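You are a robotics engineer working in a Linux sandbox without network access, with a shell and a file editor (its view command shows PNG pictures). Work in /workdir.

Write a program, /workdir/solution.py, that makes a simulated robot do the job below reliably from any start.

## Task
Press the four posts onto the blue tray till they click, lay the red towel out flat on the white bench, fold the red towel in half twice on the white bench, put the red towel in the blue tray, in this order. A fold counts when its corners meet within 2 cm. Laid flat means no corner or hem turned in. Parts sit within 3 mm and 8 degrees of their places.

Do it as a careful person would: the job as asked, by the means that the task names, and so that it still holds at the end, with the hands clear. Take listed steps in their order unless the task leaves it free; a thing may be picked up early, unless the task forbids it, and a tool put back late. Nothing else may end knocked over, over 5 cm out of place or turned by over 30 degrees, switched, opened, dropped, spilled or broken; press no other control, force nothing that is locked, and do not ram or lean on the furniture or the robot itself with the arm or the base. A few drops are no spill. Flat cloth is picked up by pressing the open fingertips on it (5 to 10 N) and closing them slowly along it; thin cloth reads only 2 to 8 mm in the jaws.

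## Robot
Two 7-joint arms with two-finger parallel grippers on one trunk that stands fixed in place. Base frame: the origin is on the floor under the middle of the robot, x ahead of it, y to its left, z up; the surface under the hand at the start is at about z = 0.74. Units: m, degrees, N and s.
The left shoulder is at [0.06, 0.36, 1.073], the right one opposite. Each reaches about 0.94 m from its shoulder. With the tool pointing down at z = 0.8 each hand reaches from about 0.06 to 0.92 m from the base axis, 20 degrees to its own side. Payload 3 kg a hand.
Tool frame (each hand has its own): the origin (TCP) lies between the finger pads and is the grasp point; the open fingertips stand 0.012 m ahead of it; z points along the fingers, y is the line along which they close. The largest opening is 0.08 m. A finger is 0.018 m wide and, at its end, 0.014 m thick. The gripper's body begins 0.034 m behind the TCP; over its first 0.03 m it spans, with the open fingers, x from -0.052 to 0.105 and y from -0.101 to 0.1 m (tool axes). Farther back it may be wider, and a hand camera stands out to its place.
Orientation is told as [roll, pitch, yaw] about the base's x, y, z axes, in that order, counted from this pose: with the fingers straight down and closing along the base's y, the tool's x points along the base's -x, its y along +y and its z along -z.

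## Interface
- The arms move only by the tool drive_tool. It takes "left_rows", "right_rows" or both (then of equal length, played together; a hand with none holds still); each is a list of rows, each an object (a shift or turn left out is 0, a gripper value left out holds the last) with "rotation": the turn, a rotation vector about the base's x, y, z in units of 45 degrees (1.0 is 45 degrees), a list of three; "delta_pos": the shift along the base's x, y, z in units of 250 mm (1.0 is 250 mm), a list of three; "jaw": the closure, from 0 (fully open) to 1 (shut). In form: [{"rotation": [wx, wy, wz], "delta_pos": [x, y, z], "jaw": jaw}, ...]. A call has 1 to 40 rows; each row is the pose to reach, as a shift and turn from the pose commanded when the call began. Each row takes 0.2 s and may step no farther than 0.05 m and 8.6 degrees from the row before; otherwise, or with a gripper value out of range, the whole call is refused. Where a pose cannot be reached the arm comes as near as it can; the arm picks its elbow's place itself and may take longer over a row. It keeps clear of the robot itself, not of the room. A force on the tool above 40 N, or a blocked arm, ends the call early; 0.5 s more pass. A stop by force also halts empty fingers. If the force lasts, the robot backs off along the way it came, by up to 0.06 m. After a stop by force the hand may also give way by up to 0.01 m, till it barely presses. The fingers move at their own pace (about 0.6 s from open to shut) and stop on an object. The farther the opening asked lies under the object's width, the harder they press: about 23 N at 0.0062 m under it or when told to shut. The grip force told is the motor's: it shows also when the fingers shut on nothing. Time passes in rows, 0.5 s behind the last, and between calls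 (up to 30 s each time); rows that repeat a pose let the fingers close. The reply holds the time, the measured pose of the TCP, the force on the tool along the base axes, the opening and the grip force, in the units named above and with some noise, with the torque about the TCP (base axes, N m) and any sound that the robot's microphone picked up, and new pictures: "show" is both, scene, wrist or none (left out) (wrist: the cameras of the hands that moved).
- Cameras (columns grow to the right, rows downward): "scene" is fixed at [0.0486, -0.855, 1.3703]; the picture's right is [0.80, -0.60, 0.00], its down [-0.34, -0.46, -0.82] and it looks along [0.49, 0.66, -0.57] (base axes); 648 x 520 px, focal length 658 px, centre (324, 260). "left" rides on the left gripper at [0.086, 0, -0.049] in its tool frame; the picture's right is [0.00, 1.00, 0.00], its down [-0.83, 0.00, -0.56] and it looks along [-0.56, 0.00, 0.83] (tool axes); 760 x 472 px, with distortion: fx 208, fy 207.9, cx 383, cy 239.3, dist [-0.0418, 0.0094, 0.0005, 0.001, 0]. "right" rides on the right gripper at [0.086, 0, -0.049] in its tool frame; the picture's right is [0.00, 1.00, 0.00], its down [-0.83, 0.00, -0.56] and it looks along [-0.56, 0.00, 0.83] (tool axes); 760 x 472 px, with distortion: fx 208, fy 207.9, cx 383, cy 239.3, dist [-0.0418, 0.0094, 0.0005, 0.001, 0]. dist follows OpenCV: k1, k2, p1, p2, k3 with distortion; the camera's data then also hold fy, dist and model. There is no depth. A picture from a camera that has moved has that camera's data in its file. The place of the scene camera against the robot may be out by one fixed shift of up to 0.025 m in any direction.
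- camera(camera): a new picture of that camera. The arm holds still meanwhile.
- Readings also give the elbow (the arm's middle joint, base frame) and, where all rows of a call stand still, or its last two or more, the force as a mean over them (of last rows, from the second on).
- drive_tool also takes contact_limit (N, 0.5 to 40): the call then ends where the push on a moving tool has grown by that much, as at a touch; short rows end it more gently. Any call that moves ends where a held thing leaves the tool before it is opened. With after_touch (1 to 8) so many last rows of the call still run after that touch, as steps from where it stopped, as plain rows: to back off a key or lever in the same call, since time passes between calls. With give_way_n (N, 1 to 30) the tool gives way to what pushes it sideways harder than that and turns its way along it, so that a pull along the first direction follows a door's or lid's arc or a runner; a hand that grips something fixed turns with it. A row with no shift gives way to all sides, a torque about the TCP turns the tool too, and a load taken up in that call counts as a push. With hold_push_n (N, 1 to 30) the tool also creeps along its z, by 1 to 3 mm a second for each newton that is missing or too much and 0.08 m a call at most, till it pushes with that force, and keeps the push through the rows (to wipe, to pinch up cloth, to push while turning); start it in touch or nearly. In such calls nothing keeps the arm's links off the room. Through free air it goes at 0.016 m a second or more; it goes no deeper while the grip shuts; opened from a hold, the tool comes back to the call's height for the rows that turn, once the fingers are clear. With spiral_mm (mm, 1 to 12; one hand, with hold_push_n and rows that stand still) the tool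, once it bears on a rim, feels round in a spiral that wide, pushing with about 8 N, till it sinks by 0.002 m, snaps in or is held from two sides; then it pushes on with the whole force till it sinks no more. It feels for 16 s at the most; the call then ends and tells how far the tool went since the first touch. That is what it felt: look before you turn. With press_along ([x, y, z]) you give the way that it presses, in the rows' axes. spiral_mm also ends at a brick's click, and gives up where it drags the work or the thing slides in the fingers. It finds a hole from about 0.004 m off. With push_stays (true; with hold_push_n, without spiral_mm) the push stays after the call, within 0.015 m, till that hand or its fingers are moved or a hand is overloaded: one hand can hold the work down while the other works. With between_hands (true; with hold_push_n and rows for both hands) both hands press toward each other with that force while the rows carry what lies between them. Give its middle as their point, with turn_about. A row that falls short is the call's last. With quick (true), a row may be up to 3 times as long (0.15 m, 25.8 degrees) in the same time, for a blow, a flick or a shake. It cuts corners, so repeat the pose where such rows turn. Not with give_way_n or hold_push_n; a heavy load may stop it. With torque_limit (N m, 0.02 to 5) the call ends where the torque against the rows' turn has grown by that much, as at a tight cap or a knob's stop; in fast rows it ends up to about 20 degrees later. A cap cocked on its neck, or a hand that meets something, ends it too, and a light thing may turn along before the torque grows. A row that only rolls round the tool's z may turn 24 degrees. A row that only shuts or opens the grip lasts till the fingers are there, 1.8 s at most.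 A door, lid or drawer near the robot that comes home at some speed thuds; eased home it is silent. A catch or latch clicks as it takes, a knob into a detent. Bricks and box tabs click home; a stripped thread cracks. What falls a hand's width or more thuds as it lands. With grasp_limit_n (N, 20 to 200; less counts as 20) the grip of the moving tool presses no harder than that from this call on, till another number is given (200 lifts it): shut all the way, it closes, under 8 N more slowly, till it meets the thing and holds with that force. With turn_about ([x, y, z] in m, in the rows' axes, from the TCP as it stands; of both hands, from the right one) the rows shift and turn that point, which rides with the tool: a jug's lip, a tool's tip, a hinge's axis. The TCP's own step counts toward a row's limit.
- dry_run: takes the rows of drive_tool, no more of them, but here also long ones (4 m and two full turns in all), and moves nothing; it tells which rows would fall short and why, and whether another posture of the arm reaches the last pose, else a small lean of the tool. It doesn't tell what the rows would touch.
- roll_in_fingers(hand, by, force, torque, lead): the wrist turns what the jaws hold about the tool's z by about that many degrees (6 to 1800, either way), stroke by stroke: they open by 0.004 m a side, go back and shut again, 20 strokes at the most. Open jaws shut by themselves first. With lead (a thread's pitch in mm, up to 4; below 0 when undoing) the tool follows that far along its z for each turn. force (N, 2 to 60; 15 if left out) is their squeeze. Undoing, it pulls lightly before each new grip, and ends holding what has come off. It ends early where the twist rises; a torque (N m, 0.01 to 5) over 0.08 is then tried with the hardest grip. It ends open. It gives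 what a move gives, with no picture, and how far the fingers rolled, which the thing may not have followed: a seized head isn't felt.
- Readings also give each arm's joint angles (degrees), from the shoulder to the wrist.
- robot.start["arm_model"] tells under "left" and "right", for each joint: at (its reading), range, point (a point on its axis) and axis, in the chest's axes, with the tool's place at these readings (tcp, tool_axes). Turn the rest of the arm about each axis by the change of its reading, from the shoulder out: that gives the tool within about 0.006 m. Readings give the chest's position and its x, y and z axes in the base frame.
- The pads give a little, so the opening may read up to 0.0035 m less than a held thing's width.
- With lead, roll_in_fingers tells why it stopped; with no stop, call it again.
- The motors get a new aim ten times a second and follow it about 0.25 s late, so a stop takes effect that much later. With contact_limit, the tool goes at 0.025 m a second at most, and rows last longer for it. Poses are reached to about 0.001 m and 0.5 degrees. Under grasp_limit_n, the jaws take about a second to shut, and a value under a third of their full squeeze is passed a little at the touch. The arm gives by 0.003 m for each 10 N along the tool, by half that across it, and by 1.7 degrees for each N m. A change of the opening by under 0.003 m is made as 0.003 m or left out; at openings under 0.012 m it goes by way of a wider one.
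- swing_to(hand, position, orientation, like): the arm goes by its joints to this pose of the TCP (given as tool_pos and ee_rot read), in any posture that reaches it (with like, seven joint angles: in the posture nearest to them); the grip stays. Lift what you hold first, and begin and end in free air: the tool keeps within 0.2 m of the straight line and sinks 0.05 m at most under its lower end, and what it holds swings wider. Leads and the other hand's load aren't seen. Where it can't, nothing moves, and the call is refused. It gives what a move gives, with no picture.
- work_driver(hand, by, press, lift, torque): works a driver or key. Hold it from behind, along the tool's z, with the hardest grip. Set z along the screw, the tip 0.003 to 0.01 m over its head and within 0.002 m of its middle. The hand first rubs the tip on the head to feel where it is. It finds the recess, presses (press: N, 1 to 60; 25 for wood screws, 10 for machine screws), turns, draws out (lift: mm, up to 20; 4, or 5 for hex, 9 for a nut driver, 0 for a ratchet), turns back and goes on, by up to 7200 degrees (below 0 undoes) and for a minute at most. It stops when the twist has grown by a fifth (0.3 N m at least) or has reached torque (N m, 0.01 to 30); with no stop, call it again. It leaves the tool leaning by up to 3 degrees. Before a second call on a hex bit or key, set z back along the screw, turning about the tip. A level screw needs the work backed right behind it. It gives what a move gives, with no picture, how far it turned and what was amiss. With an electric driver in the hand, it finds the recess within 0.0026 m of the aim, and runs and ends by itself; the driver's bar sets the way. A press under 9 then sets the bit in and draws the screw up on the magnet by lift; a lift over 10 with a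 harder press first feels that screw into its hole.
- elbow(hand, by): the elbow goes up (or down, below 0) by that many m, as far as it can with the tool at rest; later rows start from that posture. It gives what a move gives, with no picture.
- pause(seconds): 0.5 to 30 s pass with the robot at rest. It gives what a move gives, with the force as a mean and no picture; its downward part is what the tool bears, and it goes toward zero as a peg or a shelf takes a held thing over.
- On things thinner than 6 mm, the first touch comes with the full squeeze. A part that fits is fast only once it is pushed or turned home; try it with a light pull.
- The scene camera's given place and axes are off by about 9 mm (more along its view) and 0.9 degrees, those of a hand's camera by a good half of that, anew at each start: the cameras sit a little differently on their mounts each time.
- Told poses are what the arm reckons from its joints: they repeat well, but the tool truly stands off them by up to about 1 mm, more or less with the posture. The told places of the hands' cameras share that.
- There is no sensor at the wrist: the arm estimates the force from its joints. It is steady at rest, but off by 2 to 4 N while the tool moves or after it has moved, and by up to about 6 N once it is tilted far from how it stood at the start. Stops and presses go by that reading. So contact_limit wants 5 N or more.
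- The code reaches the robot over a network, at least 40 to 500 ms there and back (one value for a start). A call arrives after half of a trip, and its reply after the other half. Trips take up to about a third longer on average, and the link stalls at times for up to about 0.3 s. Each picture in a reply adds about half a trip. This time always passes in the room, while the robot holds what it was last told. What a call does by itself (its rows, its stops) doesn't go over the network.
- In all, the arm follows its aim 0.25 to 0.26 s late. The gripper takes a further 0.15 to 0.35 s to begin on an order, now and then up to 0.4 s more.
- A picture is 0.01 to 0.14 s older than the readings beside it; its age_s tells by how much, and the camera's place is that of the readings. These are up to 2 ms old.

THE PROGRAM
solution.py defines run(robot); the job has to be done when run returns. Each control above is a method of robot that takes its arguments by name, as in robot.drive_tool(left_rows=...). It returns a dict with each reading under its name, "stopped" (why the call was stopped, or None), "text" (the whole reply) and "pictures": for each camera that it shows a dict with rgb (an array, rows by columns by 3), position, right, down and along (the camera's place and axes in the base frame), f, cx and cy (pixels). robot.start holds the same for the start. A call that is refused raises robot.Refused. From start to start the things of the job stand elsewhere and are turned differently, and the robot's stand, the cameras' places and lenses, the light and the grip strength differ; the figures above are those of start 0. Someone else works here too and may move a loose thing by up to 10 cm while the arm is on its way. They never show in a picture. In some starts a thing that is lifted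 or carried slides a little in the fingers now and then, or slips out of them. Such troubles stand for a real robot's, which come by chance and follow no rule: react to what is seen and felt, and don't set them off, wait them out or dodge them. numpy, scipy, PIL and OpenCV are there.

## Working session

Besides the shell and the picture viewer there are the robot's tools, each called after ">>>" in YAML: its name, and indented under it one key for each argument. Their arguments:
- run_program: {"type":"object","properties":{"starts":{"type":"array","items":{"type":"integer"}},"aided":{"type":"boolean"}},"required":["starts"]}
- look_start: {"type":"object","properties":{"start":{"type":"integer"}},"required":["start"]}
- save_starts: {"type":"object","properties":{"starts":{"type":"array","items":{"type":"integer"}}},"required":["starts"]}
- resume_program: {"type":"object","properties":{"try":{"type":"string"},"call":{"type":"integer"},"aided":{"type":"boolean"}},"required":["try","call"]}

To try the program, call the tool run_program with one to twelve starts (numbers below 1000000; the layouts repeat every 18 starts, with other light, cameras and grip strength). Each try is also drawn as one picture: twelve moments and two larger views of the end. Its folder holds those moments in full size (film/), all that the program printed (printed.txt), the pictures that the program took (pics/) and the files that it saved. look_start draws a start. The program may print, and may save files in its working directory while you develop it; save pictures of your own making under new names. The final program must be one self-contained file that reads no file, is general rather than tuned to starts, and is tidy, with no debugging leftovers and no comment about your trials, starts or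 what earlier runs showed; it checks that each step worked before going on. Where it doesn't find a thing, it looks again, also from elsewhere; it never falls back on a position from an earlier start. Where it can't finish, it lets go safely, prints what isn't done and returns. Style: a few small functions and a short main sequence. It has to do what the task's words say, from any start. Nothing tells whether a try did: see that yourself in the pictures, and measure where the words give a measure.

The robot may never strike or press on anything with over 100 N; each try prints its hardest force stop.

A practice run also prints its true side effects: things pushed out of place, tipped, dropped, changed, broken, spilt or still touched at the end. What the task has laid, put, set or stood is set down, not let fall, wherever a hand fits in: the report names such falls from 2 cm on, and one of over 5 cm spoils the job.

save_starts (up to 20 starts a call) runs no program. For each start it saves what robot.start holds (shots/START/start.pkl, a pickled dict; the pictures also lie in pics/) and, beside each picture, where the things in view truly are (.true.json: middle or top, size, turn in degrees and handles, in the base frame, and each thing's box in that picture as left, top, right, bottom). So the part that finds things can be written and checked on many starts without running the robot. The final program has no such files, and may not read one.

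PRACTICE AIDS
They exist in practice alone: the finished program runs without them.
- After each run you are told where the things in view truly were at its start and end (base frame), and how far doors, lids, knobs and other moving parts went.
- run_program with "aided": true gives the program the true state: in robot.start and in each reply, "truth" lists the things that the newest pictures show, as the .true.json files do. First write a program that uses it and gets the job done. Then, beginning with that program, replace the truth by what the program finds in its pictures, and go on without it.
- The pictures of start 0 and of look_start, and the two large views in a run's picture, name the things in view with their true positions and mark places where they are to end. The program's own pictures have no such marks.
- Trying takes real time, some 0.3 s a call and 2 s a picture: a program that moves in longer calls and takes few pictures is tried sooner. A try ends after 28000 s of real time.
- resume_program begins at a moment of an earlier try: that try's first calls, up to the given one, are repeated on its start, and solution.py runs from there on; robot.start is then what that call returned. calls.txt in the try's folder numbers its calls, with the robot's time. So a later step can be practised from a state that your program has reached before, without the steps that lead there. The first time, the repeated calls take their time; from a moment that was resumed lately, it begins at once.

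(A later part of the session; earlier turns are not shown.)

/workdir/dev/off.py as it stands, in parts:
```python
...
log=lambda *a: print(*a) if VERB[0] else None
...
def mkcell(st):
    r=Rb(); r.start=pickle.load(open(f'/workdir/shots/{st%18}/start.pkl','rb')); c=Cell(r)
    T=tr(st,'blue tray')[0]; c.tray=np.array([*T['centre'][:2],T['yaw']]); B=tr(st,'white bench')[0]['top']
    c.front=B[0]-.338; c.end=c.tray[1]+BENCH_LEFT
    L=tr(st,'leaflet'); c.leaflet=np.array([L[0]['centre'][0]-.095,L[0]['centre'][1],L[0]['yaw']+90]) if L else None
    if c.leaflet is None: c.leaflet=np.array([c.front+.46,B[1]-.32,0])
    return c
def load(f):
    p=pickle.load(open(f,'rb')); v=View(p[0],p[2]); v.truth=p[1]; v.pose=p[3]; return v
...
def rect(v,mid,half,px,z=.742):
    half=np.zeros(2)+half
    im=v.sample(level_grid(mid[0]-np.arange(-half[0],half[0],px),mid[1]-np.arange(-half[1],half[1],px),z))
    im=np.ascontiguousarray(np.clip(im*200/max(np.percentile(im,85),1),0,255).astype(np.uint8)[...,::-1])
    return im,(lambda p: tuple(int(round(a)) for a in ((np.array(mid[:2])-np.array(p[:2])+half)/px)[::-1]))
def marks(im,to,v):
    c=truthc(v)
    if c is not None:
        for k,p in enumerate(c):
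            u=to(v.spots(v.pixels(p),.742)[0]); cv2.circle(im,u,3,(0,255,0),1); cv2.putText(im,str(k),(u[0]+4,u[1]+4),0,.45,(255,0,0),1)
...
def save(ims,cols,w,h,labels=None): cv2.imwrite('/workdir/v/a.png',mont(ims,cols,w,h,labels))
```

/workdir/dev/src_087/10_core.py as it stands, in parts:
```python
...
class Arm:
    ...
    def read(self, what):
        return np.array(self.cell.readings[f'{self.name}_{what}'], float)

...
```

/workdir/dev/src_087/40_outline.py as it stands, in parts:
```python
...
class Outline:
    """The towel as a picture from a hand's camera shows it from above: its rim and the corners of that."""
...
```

View /workdir/runs/087_start101/film.png

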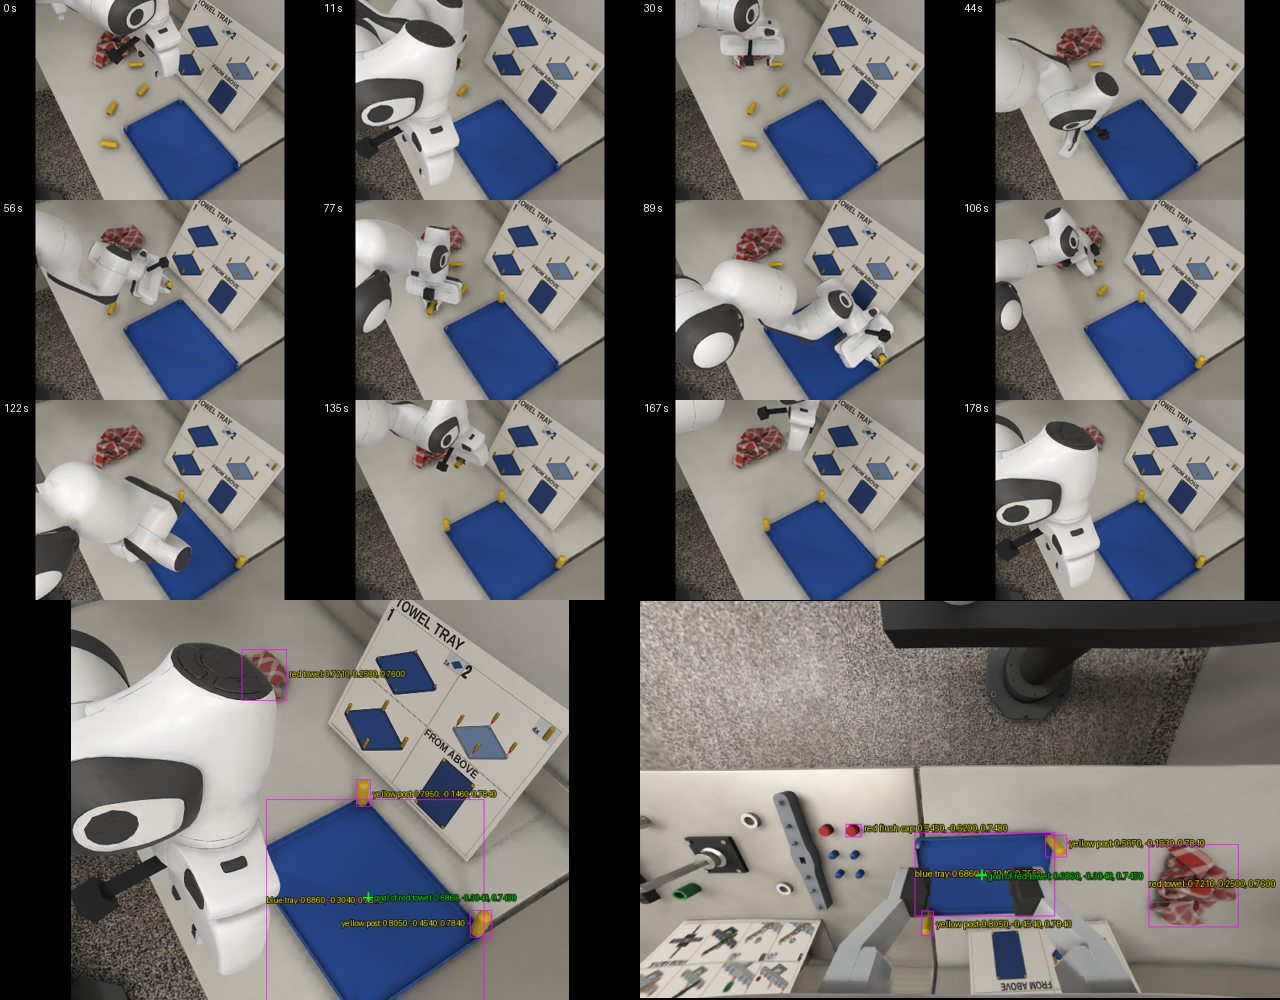

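```bash
cd /workdir; grep -v " plan " runs/087_start92/log.txt | cut -c1-190 | tail -52; for s in 91 90 94; do echo == $s; grep -E "CLOSE|FAULTS|RECT|TOWEL seen" runs/087_start$s/log.txt | awk '/RECT/{f=1} f' | cut -c1-150 | grep -B7 FAULTS | grep -v '^--' | tail -n +1 > v/l$s.txt; done; sed -n 1,70p v/l91.txt
```

```text
2122   t 737.4 right [0.3278, 0.1956, 0.8661, 121.9, -0.1] F [1.6, 0.8, 0.6] w 0.0399 0.1 q [89.0, 30.0, -26.0, 112.0, 19.0, 42.0, -70.0]
2125   t 739.6 left [0.5484, 0.5955, 0.7621, 16.7, 0.1] F [0.5, 0.2, 0.4] w 0.0402 0.1 q [-41.0, 33.0, 13.0, 126.0, -18.0, 23.0, 4.0]
2125   t 739.6 right [0.324, 0.1883, 0.7617, 121.9, -0.1] F [0.3, 1.3, 0.1] w 0.0399 0.1 q [84.0, 42.0, -19.0, 111.0, 25.0, 32.0, -74.0]
2144   t 745.1 right [0.3246, 0.1903, 0.7539, 121.9, -0.2] F [-0.6, 0.6, 7.6] w 0.0 17.2 q [84.0, 43.0, -19.0, 110.0, 25.0, 31.0, -74.0]
2174   t 753.9 left [0.5486, 0.5957, 0.7541, 16.9, -0.3] F [0.7, -0.5, 6.7] w 0.0034 2.3 q [-40.0, 34.0, 12.0, 126.0, -19.0, 21.0, 5.0]
2180   t 755.5 left [0.5481, 0.5949, 0.7623, 16.8, 0.0] F [-0.4, -1.0, -0.4] w 0.0025 22.7 q [-41.0, 33.0, 13.0, 126.0, -18.0, 22.0, 3.0]
2180   t 755.5 right [0.3238, 0.1883, 0.7624, 121.9, 0.0] F [1.2, 1.2, -1.5] w 0.0 18.3 q [84.0, 41.0, -19.0, 111.0, 24.0, 32.0, -74.0]
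2180 PINCH ['right', 'left'] [0.0, 0.0025]
2183   t 756.9 right [0.3239, 0.1883, 0.7624, 121.9, 0.0] F [1.3, 1.2, -1.5] w 0.024 0.0 q [84.0, 41.0, -19.0, 111.0, 24.0, 32.0, -74.0]
2189   t 758.8 right [0.3232, 0.1884, 0.872, 121.9, 0.0] F [1.2, 1.5, -1.0] w 0.024 0.0 q [88.0, 28.0, -25.0, 114.0, 18.0, 42.0, -69.0]
2192 kept 56 right
2192 AIM right 20 [-0.0015, -0.006] 0.002
2197   t 760.6 right [0.3236, 0.1883, 0.8721, 121.9, 0.0] F [1.3, 1.5, -1.0] w 0.04 0.1 q [88.0, 28.0, -25.0, 114.0, 18.0, 42.0, -69.0]
2203   t 762.8 right [0.3172, 0.1791, 0.7621, 141.9, 0.0] F [0.4, 1.8, -0.2] w 0.04 0.1 q [81.0, 39.0, -16.0, 114.0, 21.0, 29.0, -91.0]
2239   t 771.9 right [0.318, 0.1798, 0.754, 141.6, -0.1] F [0.9, 0.2, 7.7] w 0.0053 2.3 q [80.0, 40.0, -15.0, 114.0, 21.0, 28.0, -91.0]
2245   t 773.1 right [0.3176, 0.1781, 0.7618, 141.7, -0.1] F [-0.1, 1.5, -2.1] w 0.0 18.0 q [80.0, 39.0, -15.0, 114.0, 20.0, 30.0, -91.0]
2245       ['stopped in row 2 (right hand): the held thing left the tool; the commanded pose is now the measured one']
2245 PINCH ['right'] [0.0]
2251   t 774.9 right [0.3176, 0.1782, 0.7618, 141.7, -0.1] F [0.0, 1.4, -2.2] w 0.024 0.0 q [80.0, 39.0, -15.0, 114.0, 20.0, 30.0, -91.0]
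2258   t 776.8 right [0.3176, 0.1781, 0.8723, 141.7, -0.2] F [1.3, 1.0, -1.5] w 0.024 0.1 q [84.0, 26.0, -20.0, 117.0, 14.0, 40.0, -87.0]
2261 kept 57 right
2261 AIM right -20 [-0.0101, -0.005] 0.0063
2265   t 778.6 right [0.3177, 0.1783, 0.8721, 141.7, -0.1] F [1.4, 1.2, -1.6] w 0.04 0.0 q [84.0, 26.0, -20.0, 117.0, 14.0, 40.0, -87.0]
2273   t 780.7 right [0.3186, 0.18, 0.762, 101.7, 0.2] F [-0.1, 1.3, 0.9] w 0.04 0.0 q [86.0, 41.0, -21.0, 113.0, 27.0, 31.0, -55.0]
2300   t 789.5 right [0.3196, 0.1817, 0.7536, 101.6, -0.3] F [0.4, 2.1, 8.2] w 0.0032 3.3 q [85.0, 42.0, -20.0, 113.0, 27.0, 30.0, -55.0]
2305   t 790.6 right [0.3189, 0.1801, 0.761, 101.7, 0.1] F [0.4, 1.0, -2.0] w 0.0029 2.5 q [86.0, 41.0, -20.0, 113.0, 26.0, 31.0, -55.0]
2305 PINCH ['right'] [0.0029]
2327   t 796.4 left [0.5724, 0.8511, 1.1219, 0.0, -14.2] F [0.5, -2.9, 1.2] w 0.0025 23.5 q [-82.0, 29.0, 46.0, 84.0, -12.0, 65.0, -38.0]
2327   t 796.4 right [0.2359, 0.5196, 1.1218, 105.4, -51.4] F [0.0, 1.6, -1.5] w 0.0033 4.4 q [79.0, 52.0, -4.0, 50.0, 43.0, 38.0, -53.0]
2330   t 797.3 right [0.2357, 0.5199, 1.122, 105.4, -51.4] F [0.3, 1.8, -1.6] w 0.0033 4.1 q [79.0, 52.0, -4.0, 49.0, 43.0, 38.0, -53.0]
2330 SPAN right 0.4724
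2330 TOWEL hung [[0.594, 0.851, 1.123], [0.566, 0.846, 0.778], [0.217, 0.48, 0.835], [0.238, 0.539, 1.099]] 0.11 1.139 {}
2350   t 803.2 left [0.8602, 0.5586, 0.7612, 0.2, -22.3] F [-0.8, 0.1, 2.6] w 0.0025 22.9 q [-31.0, 72.0, 26.0, 62.0, -30.0, 30.0, -3.0]
2350   t 803.2 right [0.5298, 0.2317, 0.7586, 105.3, -12.1] F [-0.6, 1.3, -0.9] w 0.0029 2.8 q [62.0, 61.0, -16.0, 74.0, 35.0, 43.0, -76.0]
2375   t 812.2 left [0.8612, 0.5583, 0.7568, 0.2, -22.3] F [-0.3, 0.2, 3.4] w 0.0437 0.0 q [-31.0, 73.0, 25.0, 61.0, -30.0, 30.0, -3.0]
2375   t 812.2 right [0.5292, 0.2331, 0.7545, 105.2, -12.0] F [1.3, 1.7, 4.5] w 0.0438 0.3 q [62.0, 61.0, -16.0, 74.0, 35.0, 43.0, -75.0]
2379   t 814.2 left [0.8159, 0.5581, 0.8659, 0.4, -22.1] F [2.2, -0.5, 0.5] w 0.0437 0.1 q [-38.0, 52.0, 28.0, 85.0, -28.0, 28.0, -1.0]
2379   t 814.2 right [0.5344, 0.2107, 0.8616, 105.1, -11.9] F [0.6, 0.6, 0.4] w 0.0438 0.0 q [63.0, 47.0, -19.0, 83.0, 32.0, 49.0, -75.0]
2384   t 817.7 right [0.42, -0.0262, 1.0501, -0.1, 15.0] F [0.4, 1.6, -0.4] w 0.0438 0.0 q [34.0, -2.0, 5.0, 122.0, 10.0, 72.0, 35.0]
2387   t 820.4 left [0.6668, 0.5069, 1.0573, -0.2, 24.7] F [1.0, -0.8, -1.3] w 0.0437 0.0 q [-4.0, 32.0, -12.0, 73.0, 0.0, 99.0, -15.0]
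2388 kept 58 left
2390   t 822.1 left [0.6623, 0.5105, 1.1073, -0.1, 24.7] F [0.8, -0.7, -0.5] w 0.0437 0.0 q [-4.0, 31.0, -12.0, 67.0, -0.0, 106.0, -16.0]
2391 kept 59 left
2393   t 824.0 left [0.6705, 0.5113, 1.1562, -0.2, 24.7] F [-0.1, 0.0, -0.9] w 0.0437 0.0 q [-5.0, 36.0, -12.0, 51.0, 0.0, 117.0, -16.0]
2395 kept 60 left
2397   t 825.6 left [0.6729, 0.5116, 1.1568, -0.2, 24.8] F [-0.9, 0.5, -1.2] w 0.0437 0.0 q [-6.0, 38.0, -12.0, 49.0, 0.0, 118.0, -16.0]
2398 kept 61 left
2400   t 827.1 left [0.6735, 0.5119, 1.1567, -0.2, 24.8] F [-0.9, 0.0, -0.1] w 0.0437 0.0 q [-6.0, 38.0, -12.0, 48.0, 0.0, 118.0, -17.0]
2401 kept 62 left
2402   t 828.6 left [0.6736, 0.5119, 1.1568, -0.2, 24.8] F [-0.6, 0.0, -0.2] w 0.0437 0.0 q [-6.0, 38.0, -12.0, 48.0, 0.0, 118.0, -17.0]
2404 kept 63 left
2408   t 831.9 left [0.4194, 0.744, 1.0498, 0.0, 14.9] F [0.2, -0.9, -0.2] w 0.0437 0.0 q [-53.0, 4.0, 10.0, 116.0, -11.0, 72.0, -39.0]
== 91
== 90
== 94
 964 RECT [0.3204, 0.4872, 0.306, 0.5137] 0.9019 [0.0016, 0.0, 0.0, 0.0063]
 985 TOWEL seen [[0.743, 0.469, 0.741], [0.437, 0.484, 0.743], [0.372, 0.004, 0.741], [0.664, -0.042, 0.741]] 0.87 0.762 {}
 987 TOWEL seen [[0.743, 0.469, 0.741], [0.437, 0.484, 0.743], [0.372, 0.004, 0.741], [0.664, -0.042, 0.741]] 0.87 0.762 {}
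 987 RECT [0.3203, 0.4788, 0.3022, 0.5123] 0.8895 [0.0027, 0.0, 0.0, 0.0047]
 987 FAULTS 0 4
1117 TOWEL seen [[0.733, 0.449, 0.741], [0.43, 0.484, 0.742], [0.347, -0.013, 0.739], [0.648, -0.06, 0.741]] 0.89 0.757 {}
1347 TOWEL seen [[0.733, 0.542, 0.742], [0.402, 0.531, 0.754], [0.402, 0.021, 0.747], [0.739, 0.032, 0.741]] 0.97 0.756 {}
1347 RECT [0.3419, 0.5095, 0.3423, 0.4844] 0.9917 [0.0015, 0.0029, 0.0005, 0.0]
1347 FAULTS 1 2
1498 TOWEL seen [[0.404, 0.55, 0.745], [0.735, 0.539, 0.741], [0.759, 0.038, 0.743], [0.406, 0.038, 0.741]] 0.99 0.754 {}
1499 RECT [0.3565, 0.504, 0.3503, 0.5146] 1.0299 [0.0178, 0.0, 0.0, 0.0036]
1499 FAULTS 2 1
1527 TOWEL seen [[0.404, 0.55, 0.745], [0.74, 0.535, 0.741], [0.759, 0.038, 0.743], [0.406, 0.038, 0.741]] 0.99 0.754 {}
1527 RECT [0.3539, 0.5039, 0.3506, 0.5125] 1.026 [0.017, 0.0004, 0.0, 0.0047]
1527 FAULTS 3 1
1678 TOWEL seen [[0.378, 0.495, 0.741], [0.713, 0.482, 0.741], [0.726, -0.019, 0.746], [0.377, -0.01, 0.741]] 0.98 0.754 {}
1678 RECT [0.3478, 0.4898, 0.3527, 0.5147] 1.0101 [0.017, 0.0, 0.0024, 0.0035]
1678 FAULTS 4 1
1709 TOWEL seen [[0.38, 0.497, 0.741], [0.712, 0.482, 0.741], [0.727, -0.018, 0.745], [0.377, -0.01, 0.741]] 0.98 0.754 {}
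1709 RECT [0.3474, 0.4912, 0.3531, 0.5142] 1.0109 [0.0173, 0.0, 0.0013, 0.0036]
1709 FAULTS 5 1
1865 TOWEL seen [[0.768, 0.546, 0.741], [0.449, 0.524, 0.741], [0.412, 0.036, 0.748], [0.759, 0.033, 0.749]] 0.99 0.755 {}
1865 RECT [0.3503, 0.5087, 0.3492, 0.5061] 1.0164 [0.0013, 0.0299, 0.0025, 0.0003]
1865 FAULTS 6 1
1896 TOWEL seen [[0.767, 0.547, 0.741], [0.443, 0.527, 0.741], [0.41, 0.037, 0.748], [0.759, 0.036, 0.749]] 0.98 0.75 {}
1896 RECT [0.3535, 0.5102, 0.3506, 0.5037] 1.0179 [0.0016, 0.0298, 0.0003, 0.0008]
1896 FAULTS 7 1
2031 TOWEL seen [[0.673, 0.534, 0.741], [0.376, 0.464, 0.741], [0.379, -0.011, 0.751], [0.729, 0.023, 0.749]] 0.95 0.752 {}
2031 RECT [0.3399, 0.4967, 0.3416, 0.5106] 0.9805 [0.0048, 0.0298, 0.0, 0.0002]
2058 TOWEL seen [[0.708, 0.533, 0.741], [0.397, 0.459, 0.741], [0.416, -0.009, 0.751], [0.766, 0.022, 0.749]] 0.97 0.753 {}
2060 TOWEL seen [[0.708, 0.533, 0.741], [0.397, 0.459, 0.741], [0.416, -0.009, 0.751], [0.766, 0.022, 0.749]] 0.97 0.753 {}
2060 RECT [0.3457, 0.4866, 0.3494, 0.5135] 0.9963 [0.0056, 0.0235, 0.0, 0.0008]
2060 FAULTS 8 1
2094 TOWEL seen [[0.707, 0.534, 0.741], [0.398, 0.459, 0.741], [0.416, -0.009, 0.751], [0.766, 0.022, 0.749]] 0.97 0.751 {}
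2094 RECT [0.3481, 0.49, 0.3498, 0.5123] 0.9947 [0.005, 0.0307, 0.0, 0.0011]
2094 FAULTS 9 1
2229 TOWEL seen [[0.558, 0.561, 0.741], [0.824, 0.501, 0.748], [0.752, 0.004, 0.747], [0.442, 0.061, 0.741]] 0.91 0.76 {}
2229 RECT [0.3171, 0.506, 0.3294, 0.5112] 0.9361 [0.0177, 0.0007, 0.0, 0.0019]
2229 FAULTS 10 4
2341 TOWEL seen [[0.553, 0.555, 0.741], [0.824, 0.483, 0.741], [0.727, -0.009, 0.747], [0.412, 0.063, 0.741]] 0.91 0.754 {}
2341 RECT [0.3162, 0.503, 0.3271, 0.5061] 0.9282 [0.0109, 0.0, 0.0011, 0.0012]
2341 FAULTS 11 4
2476 RECT [0.3072, 0.4881, 0.3492, 0.5148] 0.9418 [0.0122, 0.0, 0.0213, 0.0045]
2499 TOWEL seen [[0.405, 0.476, 0.741], [0.679, 0.489, 0.741], [0.719, -0.013, 0.748], [0.409, -0.003, 0.741]] 0.92 0.761 {}
2502 TOWEL seen [[0.405, 0.476, 0.741], [0.679, 0.489, 0.741], [0.719, -0.013, 0.748], [0.409, -0.003, 0.741]] 0.92 0.761 {}
2502 RECT [0.3145, 0.4842, 0.3548, 0.5107] 0.956 [0.0128, 0.0, 0.0191, 0.0072]
2524 TOWEL seen [[0.411, 0.475, 0.741], [0.684, 0.489, 0.741], [0.726, -0.013, 0.748], [0.41, -0.002, 0.741]] 0.93 0.759 {}
2527 TOWEL seen [[0.411, 0.475, 0.741], [0.684, 0.489, 0.741], [0.726, -0.013, 0.748], [0.41, -0.002, 0.741]] 0.93 0.759 {}
2527 RECT [0.3118, 0.4807, 0.3538, 0.5107] 0.9591 [0.0122, 0.0, 0.0147, 0.0061]
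2527 FAULTS 12 3
2629 TOWEL seen [[0.412, 0.475, 0.741], [0.687, 0.489, 0.741], [0.727, -0.012, 0.748], [0.407, -0.002, 0.741]] 0.94 0.759 {}
2629 RECT [0.3112, 0.4873, 0.3579, 0.5069] 0.9661 [0.0123, 0.0, 0.0129, 0.006]
2629 FAULTS 13 3
2788 TOWEL seen [[0.797, 0.54, 0.756], [0.488, 0.536, 0.741], [0.415, 0.055, 0.745], [0.737, 0.048, 0.76]] 0.98 0.76 {}
2788 RECT [0.3538, 0.5061, 0.3519, 0.5082] 1.0129 [0.0041, 0.0331, 0.0035, 0.0172]
2788 FAULTS 14 2
2861 TOWEL seen [[0.797, 0.54, 0.756], [0.487, 0.535, 0.741], [0.416, 0.055, 0.745], [0.755, 0.034, 0.759]] 0.97 0.759 {}
2861 RECT [0.349, 0.5035, 0.3507, 0.5077] 1.0091 [0.0039, 0.0311, 0.004, 0.0037]
2861 FAULTS 15 1
3015 TOWEL seen [[0.834, 0.482, 0.746], [0.527, 0.518, 0.741], [0.443, 0.027, 0.741], [0.738, -0.004, 0.754]] 0.88 0.757 {}
3015 RECT [0.3229, 0.5101, 0.3158, 0.4831] 0.9093 [0.0, 0.0061, 0.004, 0.0]
3015 FAULTS 16 4
3115 TOWEL seen [[0.832, 0.483, 0.747], [0.524, 0.518, 0.741], [0.439, 0.026, 0.741], [0.736, -0.004, 0.757]] 0.89 0.757 {}
3115 RECT [0.3277, 0.5092, 0.3235, 0.485] 0.9249 [0.0, 0.0077, 0.0037, 0.0024]
3115 FAULTS 17 4
3294 TOWEL seen [[0.473, 0.559, 0.741], [0.766, 0.534, 0.754], [0.769, 0.036, 0.75], [0.435, 0.063, 0.743]] 0.91 0.763 {}
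3294 RECT [0.3245, 0.5078, 0.3202, 0.5098] 0.9454 [0.015, 0.0, 0.0051, 0.0]
3294 FAULTS 18 4
```

```bash
cd /workdir; cat > dev/tF5.py <<'E'
exec(open('/workdir/dev/off.py').read())
import re,ast
ims=[];lab=[]
for s,n in zip(sys.argv[1::2],sys.argv[2::2]):
    d=glob.glob('/workdir/runs/087_start'+s)[0]; L=open(d+'/log.txt').read().split('\n'); cell=mkcell(int(s))
    pic=lambda k:load(glob.glob(d+'/p%03d_*'%int([x for x in L[:k] if ' kept ' in x][-1].split()[2]))[0])
    I=[i for i,l in enumerate(L) if 'TOWEL seen' in l][-int(n):]
    for i in I:
        v=pic(i); T=Outline(cell,v); im,to=rect(v,T.middle,.33,.0022); marks(im,to,v); ims.append(im)
        nxt=[j for j in range(i+1,len(L)) if 'TOWEL seen' in L[j]]+[len(L)]; seg=''.join(L[i:nxt[0]])
        lab.append(s+' '+L[i].split()[0]+(' lay' if 'SPAN' in seg or 'ALONE' in seg else ' flip' if 'hung' in seg else ' miss' if 'PINCH' in seg else ' slid' if 'SLID' in seg else ' wipe'))
save(ims,7,280,280,lab)
E
python3 dev/tF5.py 94 18 91 10 90 7
```

```text
(no output)
```

View /workdir/v/a.png

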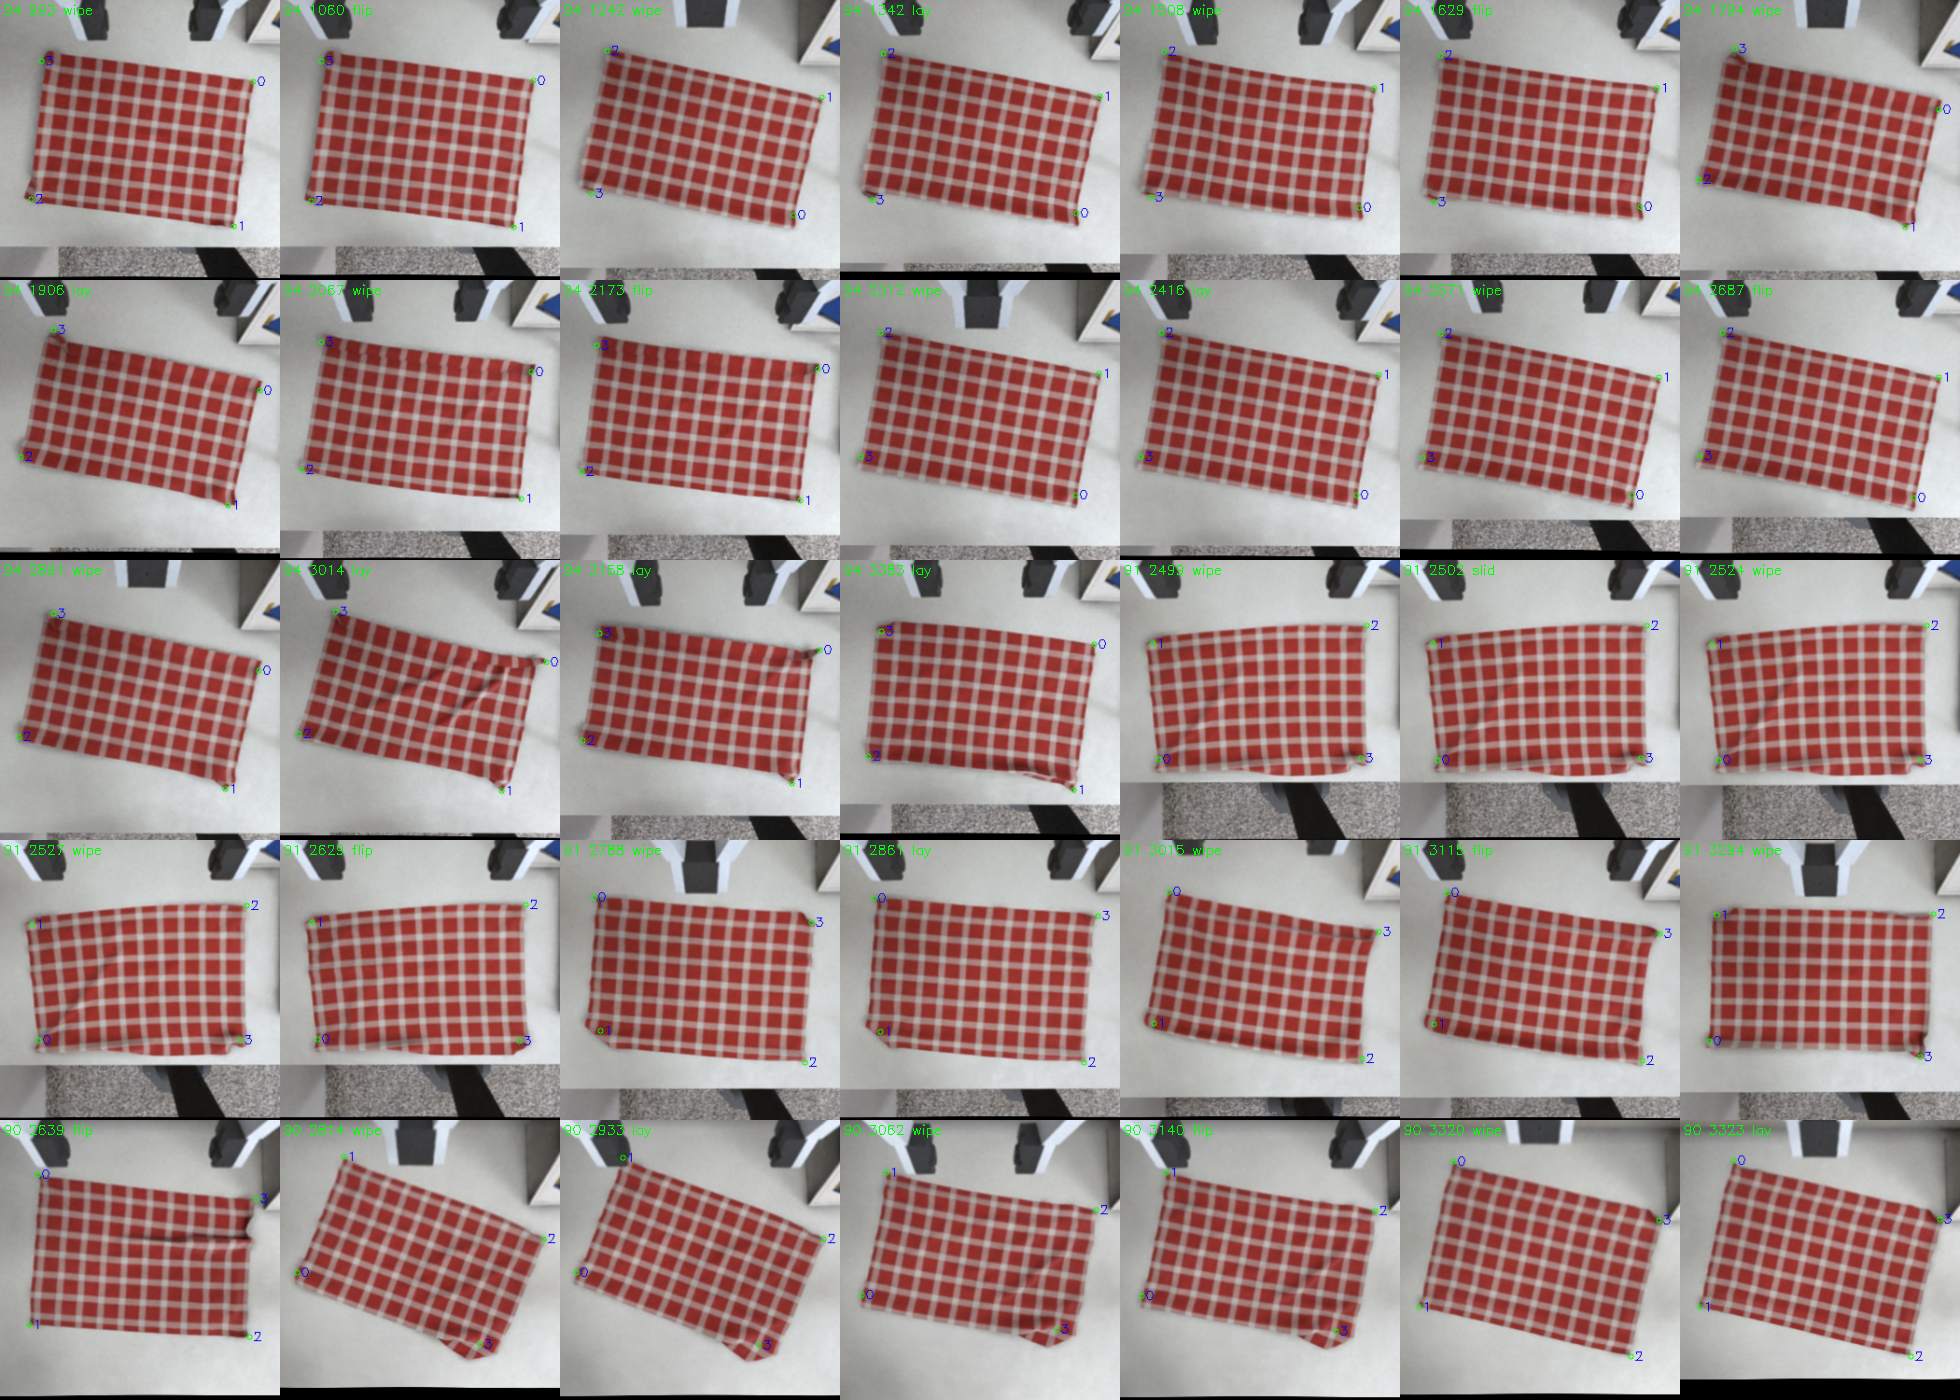

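```bash
cd /workdir; cat > dev/tF6.py <<'E'
exec(open('/workdir/dev/off.py').read())
import re,ast
def trl(l): m=re.search(r'(\[\[.*\]\]) (\S+)',l); return np.array(ast.literal_eval(m.group(1))),float(m.group(2))
for key in sys.argv[1:]:
    d=glob.glob('/workdir/runs/%s_start%s'%tuple(key.split('_')))[0]; L=open(d+'/log.txt').read().split('\n'); print('==',key)
    I=[i for i,l in enumerate(L) if 'TOWEL seen' in l]
    for i,j in zip(I,I[1:]+[len(L)]):
        c,op=trl(L[i]); seg=L[i:j]; S=''.join(seg)
        if op<.78 or (j-i<8 and 'FAULTS' not in S): continue
        act='lay' if 'SPAN' in S or 'ALONE' in S else 'fold' if 'FOLD BY' in S else 'flip' if 'hung' in S else 'miss' if 'PINCH' in S else 'slid' if 'SLID' in S else 'wipe'
        if act=='slid': continue
        h=[trl(l)[0] for l in seg if 'TOWEL hung' in l]; held=np.where(h[0][:,2]>h[0][:,2].max()-.08)[0].tolist() if h else ''
        sd=[int(1000*np.linalg.norm((c[k]-c[(k+1)%4])[:2])) for k in range(4)]; up='A' if np.cross(c[1]-c[0],c[3]-c[0])[2]>0 else 'B'
        print(L[i].split()[0],op,up,'01:%d 12:%d 23:%d 30:%d'%tuple(sd),'z',(1000*(c[:,2]-.74)).round().astype(int),act,held,'close' if 'CLOSE' in S else '')
E
python3 dev/tF6.py 087_94 087_90 087_91 087_102 086_76 086_83 086_86 085_60
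python3 - <<'E'
exec(open('/workdir/dev/off.py').read())
cell=mkcell(92); ims=[]
for n in (58,60,63):
    v=load(glob.glob('/workdir/runs/087_start92/p%03d_*'%n)[0]); T=Outline(cell,v); print(T.area,T.cut.sum(),T.rim[T.cut][::10],T.middle,cell.front,cell.end)
    ims.append(np.ascontiguousarray(v.rgb[...,::-1]) if hasattr(v,'rgb') else np.ascontiguousarray(pickle.load(open(glob.glob('/workdir/runs/087_start92/p%03d_*'%n)[0],'rb'))[0]['rgb'][...,::-1]))
save([np.uint8(i) for i in ims],3,600,372)
E
grep -E "^ *[0-9]+ (tray|front|end)" runs/087_start92/log.txt | tail -3
```

```text
== 087_94
993 0.93 B 01:345 12:481 23:326 30:502 z [1 4 1 2] wipe  
1060 0.93 B 01:347 12:480 23:330 30:502 z [1 4 1 2] flip [1, 2] close
1242 0.91 A 01:284 12:506 23:333 30:482 z [ 1  2 19  1] wipe  
1342 0.9 A 01:281 12:509 23:334 30:475 z [ 1  1 18 14] lay [1, 2] 
1508 0.9 A 01:284 12:499 23:339 30:490 z [ 1  1 10  1] wipe  
1629 0.91 A 01:283 12:512 23:344 30:487 z [1 1 9 1] flip [0, 3] 
1794 0.84 B 01:284 12:498 23:314 30:488 z [16  1  1 15] wipe  
1906 0.83 B 01:276 12:502 23:306 30:489 z [16  1  1 15] lay [0, 3] 
2067 0.9 B 01:287 12:512 23:301 30:480 z [23 15  1 14] wipe  
2173 0.91 B 01:301 12:514 23:297 30:505 z [24 11  1  8] flip [1, 2] 
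2312 0.92 A 01:291 12:514 23:291 30:515 z [ 1  2 16  1] wipe  
2416 0.91 A 01:289 12:513 23:292 30:516 z [ 1  2 15  1] lay [0, 3] 
2571 0.89 A 01:285 12:515 23:291 30:501 z [ 1  1 16  1] wipe  
2687 0.9 A 01:290 12:514 23:292 30:513 z [ 1  2 15  1] flip [0, 3] 
2891 0.84 B 01:287 12:499 23:298 30:488 z [15  4  1 12] wipe  
3014 0.82 B 01:310 12:494 23:294 30:482 z [23  7  1 25] lay [0, 3] 
3158 0.81 B 01:304 12:499 23:248 30:482 z [37  9  2 25] lay [1, 2] 
3383 0.91 B 01:345 12:484 23:298 30:503 z [1 9 1 1] lay [0, 2] 
== 087_90
2215 0.96 B 01:347 12:494 23:303 30:481 z [5 2 1 1] wipe  
2249 0.96 B 01:347 12:494 23:306 30:482 z [5 2 1 1] flip [0, 3] 
2385 0.98 A 01:345 12:504 23:308 30:490 z [11  4 17 19] wipe  
2425 0.99 A 01:347 12:504 23:321 30:498 z [11  4 17 26] lay [0, 3] 
2605 0.94 A 01:351 12:504 23:308 30:503 z [ 9  4 18 17] wipe  
2639 0.95 A 01:351 12:508 23:312 30:503 z [ 9  4 17 17] flip [1, 2] 
2814 0.9 B 01:289 12:505 23:291 30:461 z [7 9 1 1] wipe  
2933 0.9 B 01:289 12:505 23:293 30:462 z [6 9 1 1] lay [1, 2] 
3062 0.89 B 01:291 12:498 23:295 30:465 z [4 9 1 1] wipe  
3140 0.89 B 01:291 12:498 23:300 30:465 z [4 9 1 1] flip [0, 3] 
3320 0.97 A 01:349 12:506 23:315 30:486 z [10  1 12 24] wipe  
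3323 0.97 A 01:349 12:506 23:315 30:486 z [10  1 12 24] lay [1, 2] 
== 087_91
987 0.87 A 01:306 12:484 23:295 30:517 z [1 3 1 1] wipe  
1117 0.89 A 01:305 12:503 23:304 30:516 z [ 1  2 -1  1] lay [0, 3] 
1347 0.97 A 01:331 12:510 23:337 30:510 z [ 2 14  7  1] flip [1, 2] 
1498 0.99 B 01:331 12:501 23:353 30:512 z [5 1 3 1] wipe  
1527 0.99 B 01:336 12:497 23:353 30:512 z [5 1 3 1] lay [0, 3] 
1678 0.98 B 01:335 12:501 23:349 30:505 z [1 1 6 1] wipe  
1709 0.98 B 01:332 12:500 23:350 30:507 z [1 1 5 1] flip [0, 3] 
1865 0.99 A 01:319 12:489 23:347 30:513 z [1 1 8 9] wipe  
1896 0.98 A 01:324 12:491 23:349 30:511 z [1 1 8 9] lay [1, 2] 
2060 0.97 A 01:319 12:468 23:351 30:514 z [ 1  1 11  9] wipe  
2094 0.97 A 01:317 12:468 23:351 30:515 z [ 1  1 11  9] flip [1, 2] 
2229 0.91 B 01:272 12:502 23:315 30:513 z [1 8 7 1] wipe  
2341 0.91 B 01:280 12:501 23:323 30:511 z [1 1 7 1] lay [0, 3] 
2527 0.93 B 01:273 12:503 23:316 30:477 z [1 1 8 1] wipe  
2629 0.94 B 01:275 12:502 23:320 30:477 z [1 1 8 1] flip [0, 3] 
2788 0.98 A 01:309 12:486 23:322 30:495 z [16  1  5 20] wipe  
2861 0.97 A 01:310 12:485 23:339 30:507 z [16  1  5 19] lay [0, 3] 
3015 0.88 A 01:309 12:498 23:296 30:495 z [ 6  1  1 14] wipe  
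3115 0.89 A 01:309 12:499 23:298 30:496 z [ 7  1  1 17] flip [1, 2] 
3294 0.91 B 01:294 12:498 23:335 30:497 z [ 1 14 10  3] wipe  
== 087_102
2388 0.86 A 01:250 12:486 23:308 30:513 z [1 2 1 6] lay [1, 2] 
2534 0.86 A 01:250 12:490 23:316 30:513 z [1 3 5 5] lay [1, 2] 
2680 0.83 A 01:248 12:481 23:317 30:514 z [ 1  1 11  5] lay  
== 086_76
1278 0.96 A 01:341 12:512 23:345 30:475 z [ 5 10  4  1] wipe  
1385 0.97 A 01:344 12:512 23:346 30:477 z [ 3 10  4  1] flip [0, 3] 
1665 0.84 B 01:282 12:512 23:239 30:503 z [10  1  1 15] wipe  
1852 0.91 B 01:288 12:513 23:279 30:507 z [ 9  1  1 19] lay [0, 3] 
2154 0.96 B 01:330 12:508 23:298 30:494 z [22  1  1  7] wipe  
2216 0.97 B 01:334 12:507 23:296 30:500 z [22  1  1  7] flip [1, 2] 
2360 0.92 A 01:297 12:514 23:299 30:513 z [ 1 11  5  2] wipe  
2469 0.92 A 01:304 12:514 23:301 30:516 z [1 8 7 1] lay [0, 3] 
2849 0.99 A 01:348 12:516 23:345 30:508 z [ 1  9 13  1] fold  
== 086_83
2528 0.9 B 01:349 12:432 23:329 30:505 z [1 5 1 1] wipe  
2617 0.9 B 01:349 12:434 23:330 30:504 z [1 4 1 1] flip [1, 2] 
2778 0.86 A 01:347 12:464 23:333 30:509 z [ 8  9 16  2] wipe  
2879 0.87 A 01:350 12:462 23:339 30:511 z [ 8  5 16  2] lay [0, 3] 
3035 0.97 A 01:350 12:513 23:341 30:503 z [10  2  8  1] fold [0, 1, 2, 3] 
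== 086_86
2059 0.95 B 01:324 12:497 23:322 30:473 z [10  1 13  1] wipe  
2207 0.97 B 01:331 12:495 23:348 30:477 z [ 2  1 14  1] lay [1, 2] 
2436 0.96 B 01:315 12:502 23:351 30:482 z [3 1 5 1] wipe  
2496 0.97 B 01:328 12:497 23:350 30:483 z [2 1 5 1] lay  
== 085_60
736 0.85 A 01:272 12:511 23:263 30:485 z [ 6 11  1 26] wipe  
878 0.88 A 01:278 12:511 23:321 30:490 z [ 2 11  1 14] flip [0, 3] 
1058 0.91 B 01:345 12:514 23:322 30:472 z [5 1 1 1] wipe  
1188 0.9 B 01:343 12:511 23:322 30:466 z [4 1 1 3] flip [1, 2] 
1340 1.0 A 01:343 12:517 23:326 30:483 z [6 8 3 1] wipe  
1380 1.0 A 01:343 12:515 23:324 30:481 z [6 8 3 1] flip [0, 3] 
1563 0.93 B 01:305 12:513 23:300 30:495 z [11  1  1 18] wipe  
1684 0.92 B 01:310 12:515 23:301 30:500 z [10  1  1 20] flip [1, 2] 
1846 0.91 A 01:297 12:507 23:293 30:497 z [ 3 11 23  1] wipe  
1968 0.9 A 01:299 12:504 23:323 30:499 z [ 2  7 19  1] flip [0, 3] 
2144 0.93 B 01:305 12:515 23:306 30:497 z [13  1  1 19] fold [0, 1, 2, 3] 
0.166244625 99 [[0.8075 0.4945]
 [0.8105 0.508 ]
 [0.8105 0.523 ]
 [0.8105 0.538 ]
 [0.812  0.553 ]
 [0.812  0.568 ]
 [0.812  0.583 ]
 [0.8105 0.598 ]
 [0.812  0.6145]
 [0.812  0.6295]] [0.5754 0.5102] 0.25499999999999995 1.034
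0.1709145 30 [[0.863  0.541 ]
 [0.866  0.5545]
 [0.866  0.5695]] [0.5822 0.5118] 0.25499999999999995 1.034
0.170953875 27 [[0.8675 0.544 ]
 [0.8705 0.5575]
 [0.8705 0.5725]] [0.5827 0.512 ] 0.25499999999999995 1.034
   7 tray [0.4863, 0.0261, 90.7379] leaflet None
  65 tray [0.487, 0.0237, 90.752] leaflet [0.7107, 0.1928, -6.1281]
 409 end 1.0859 0.669700026512146
```

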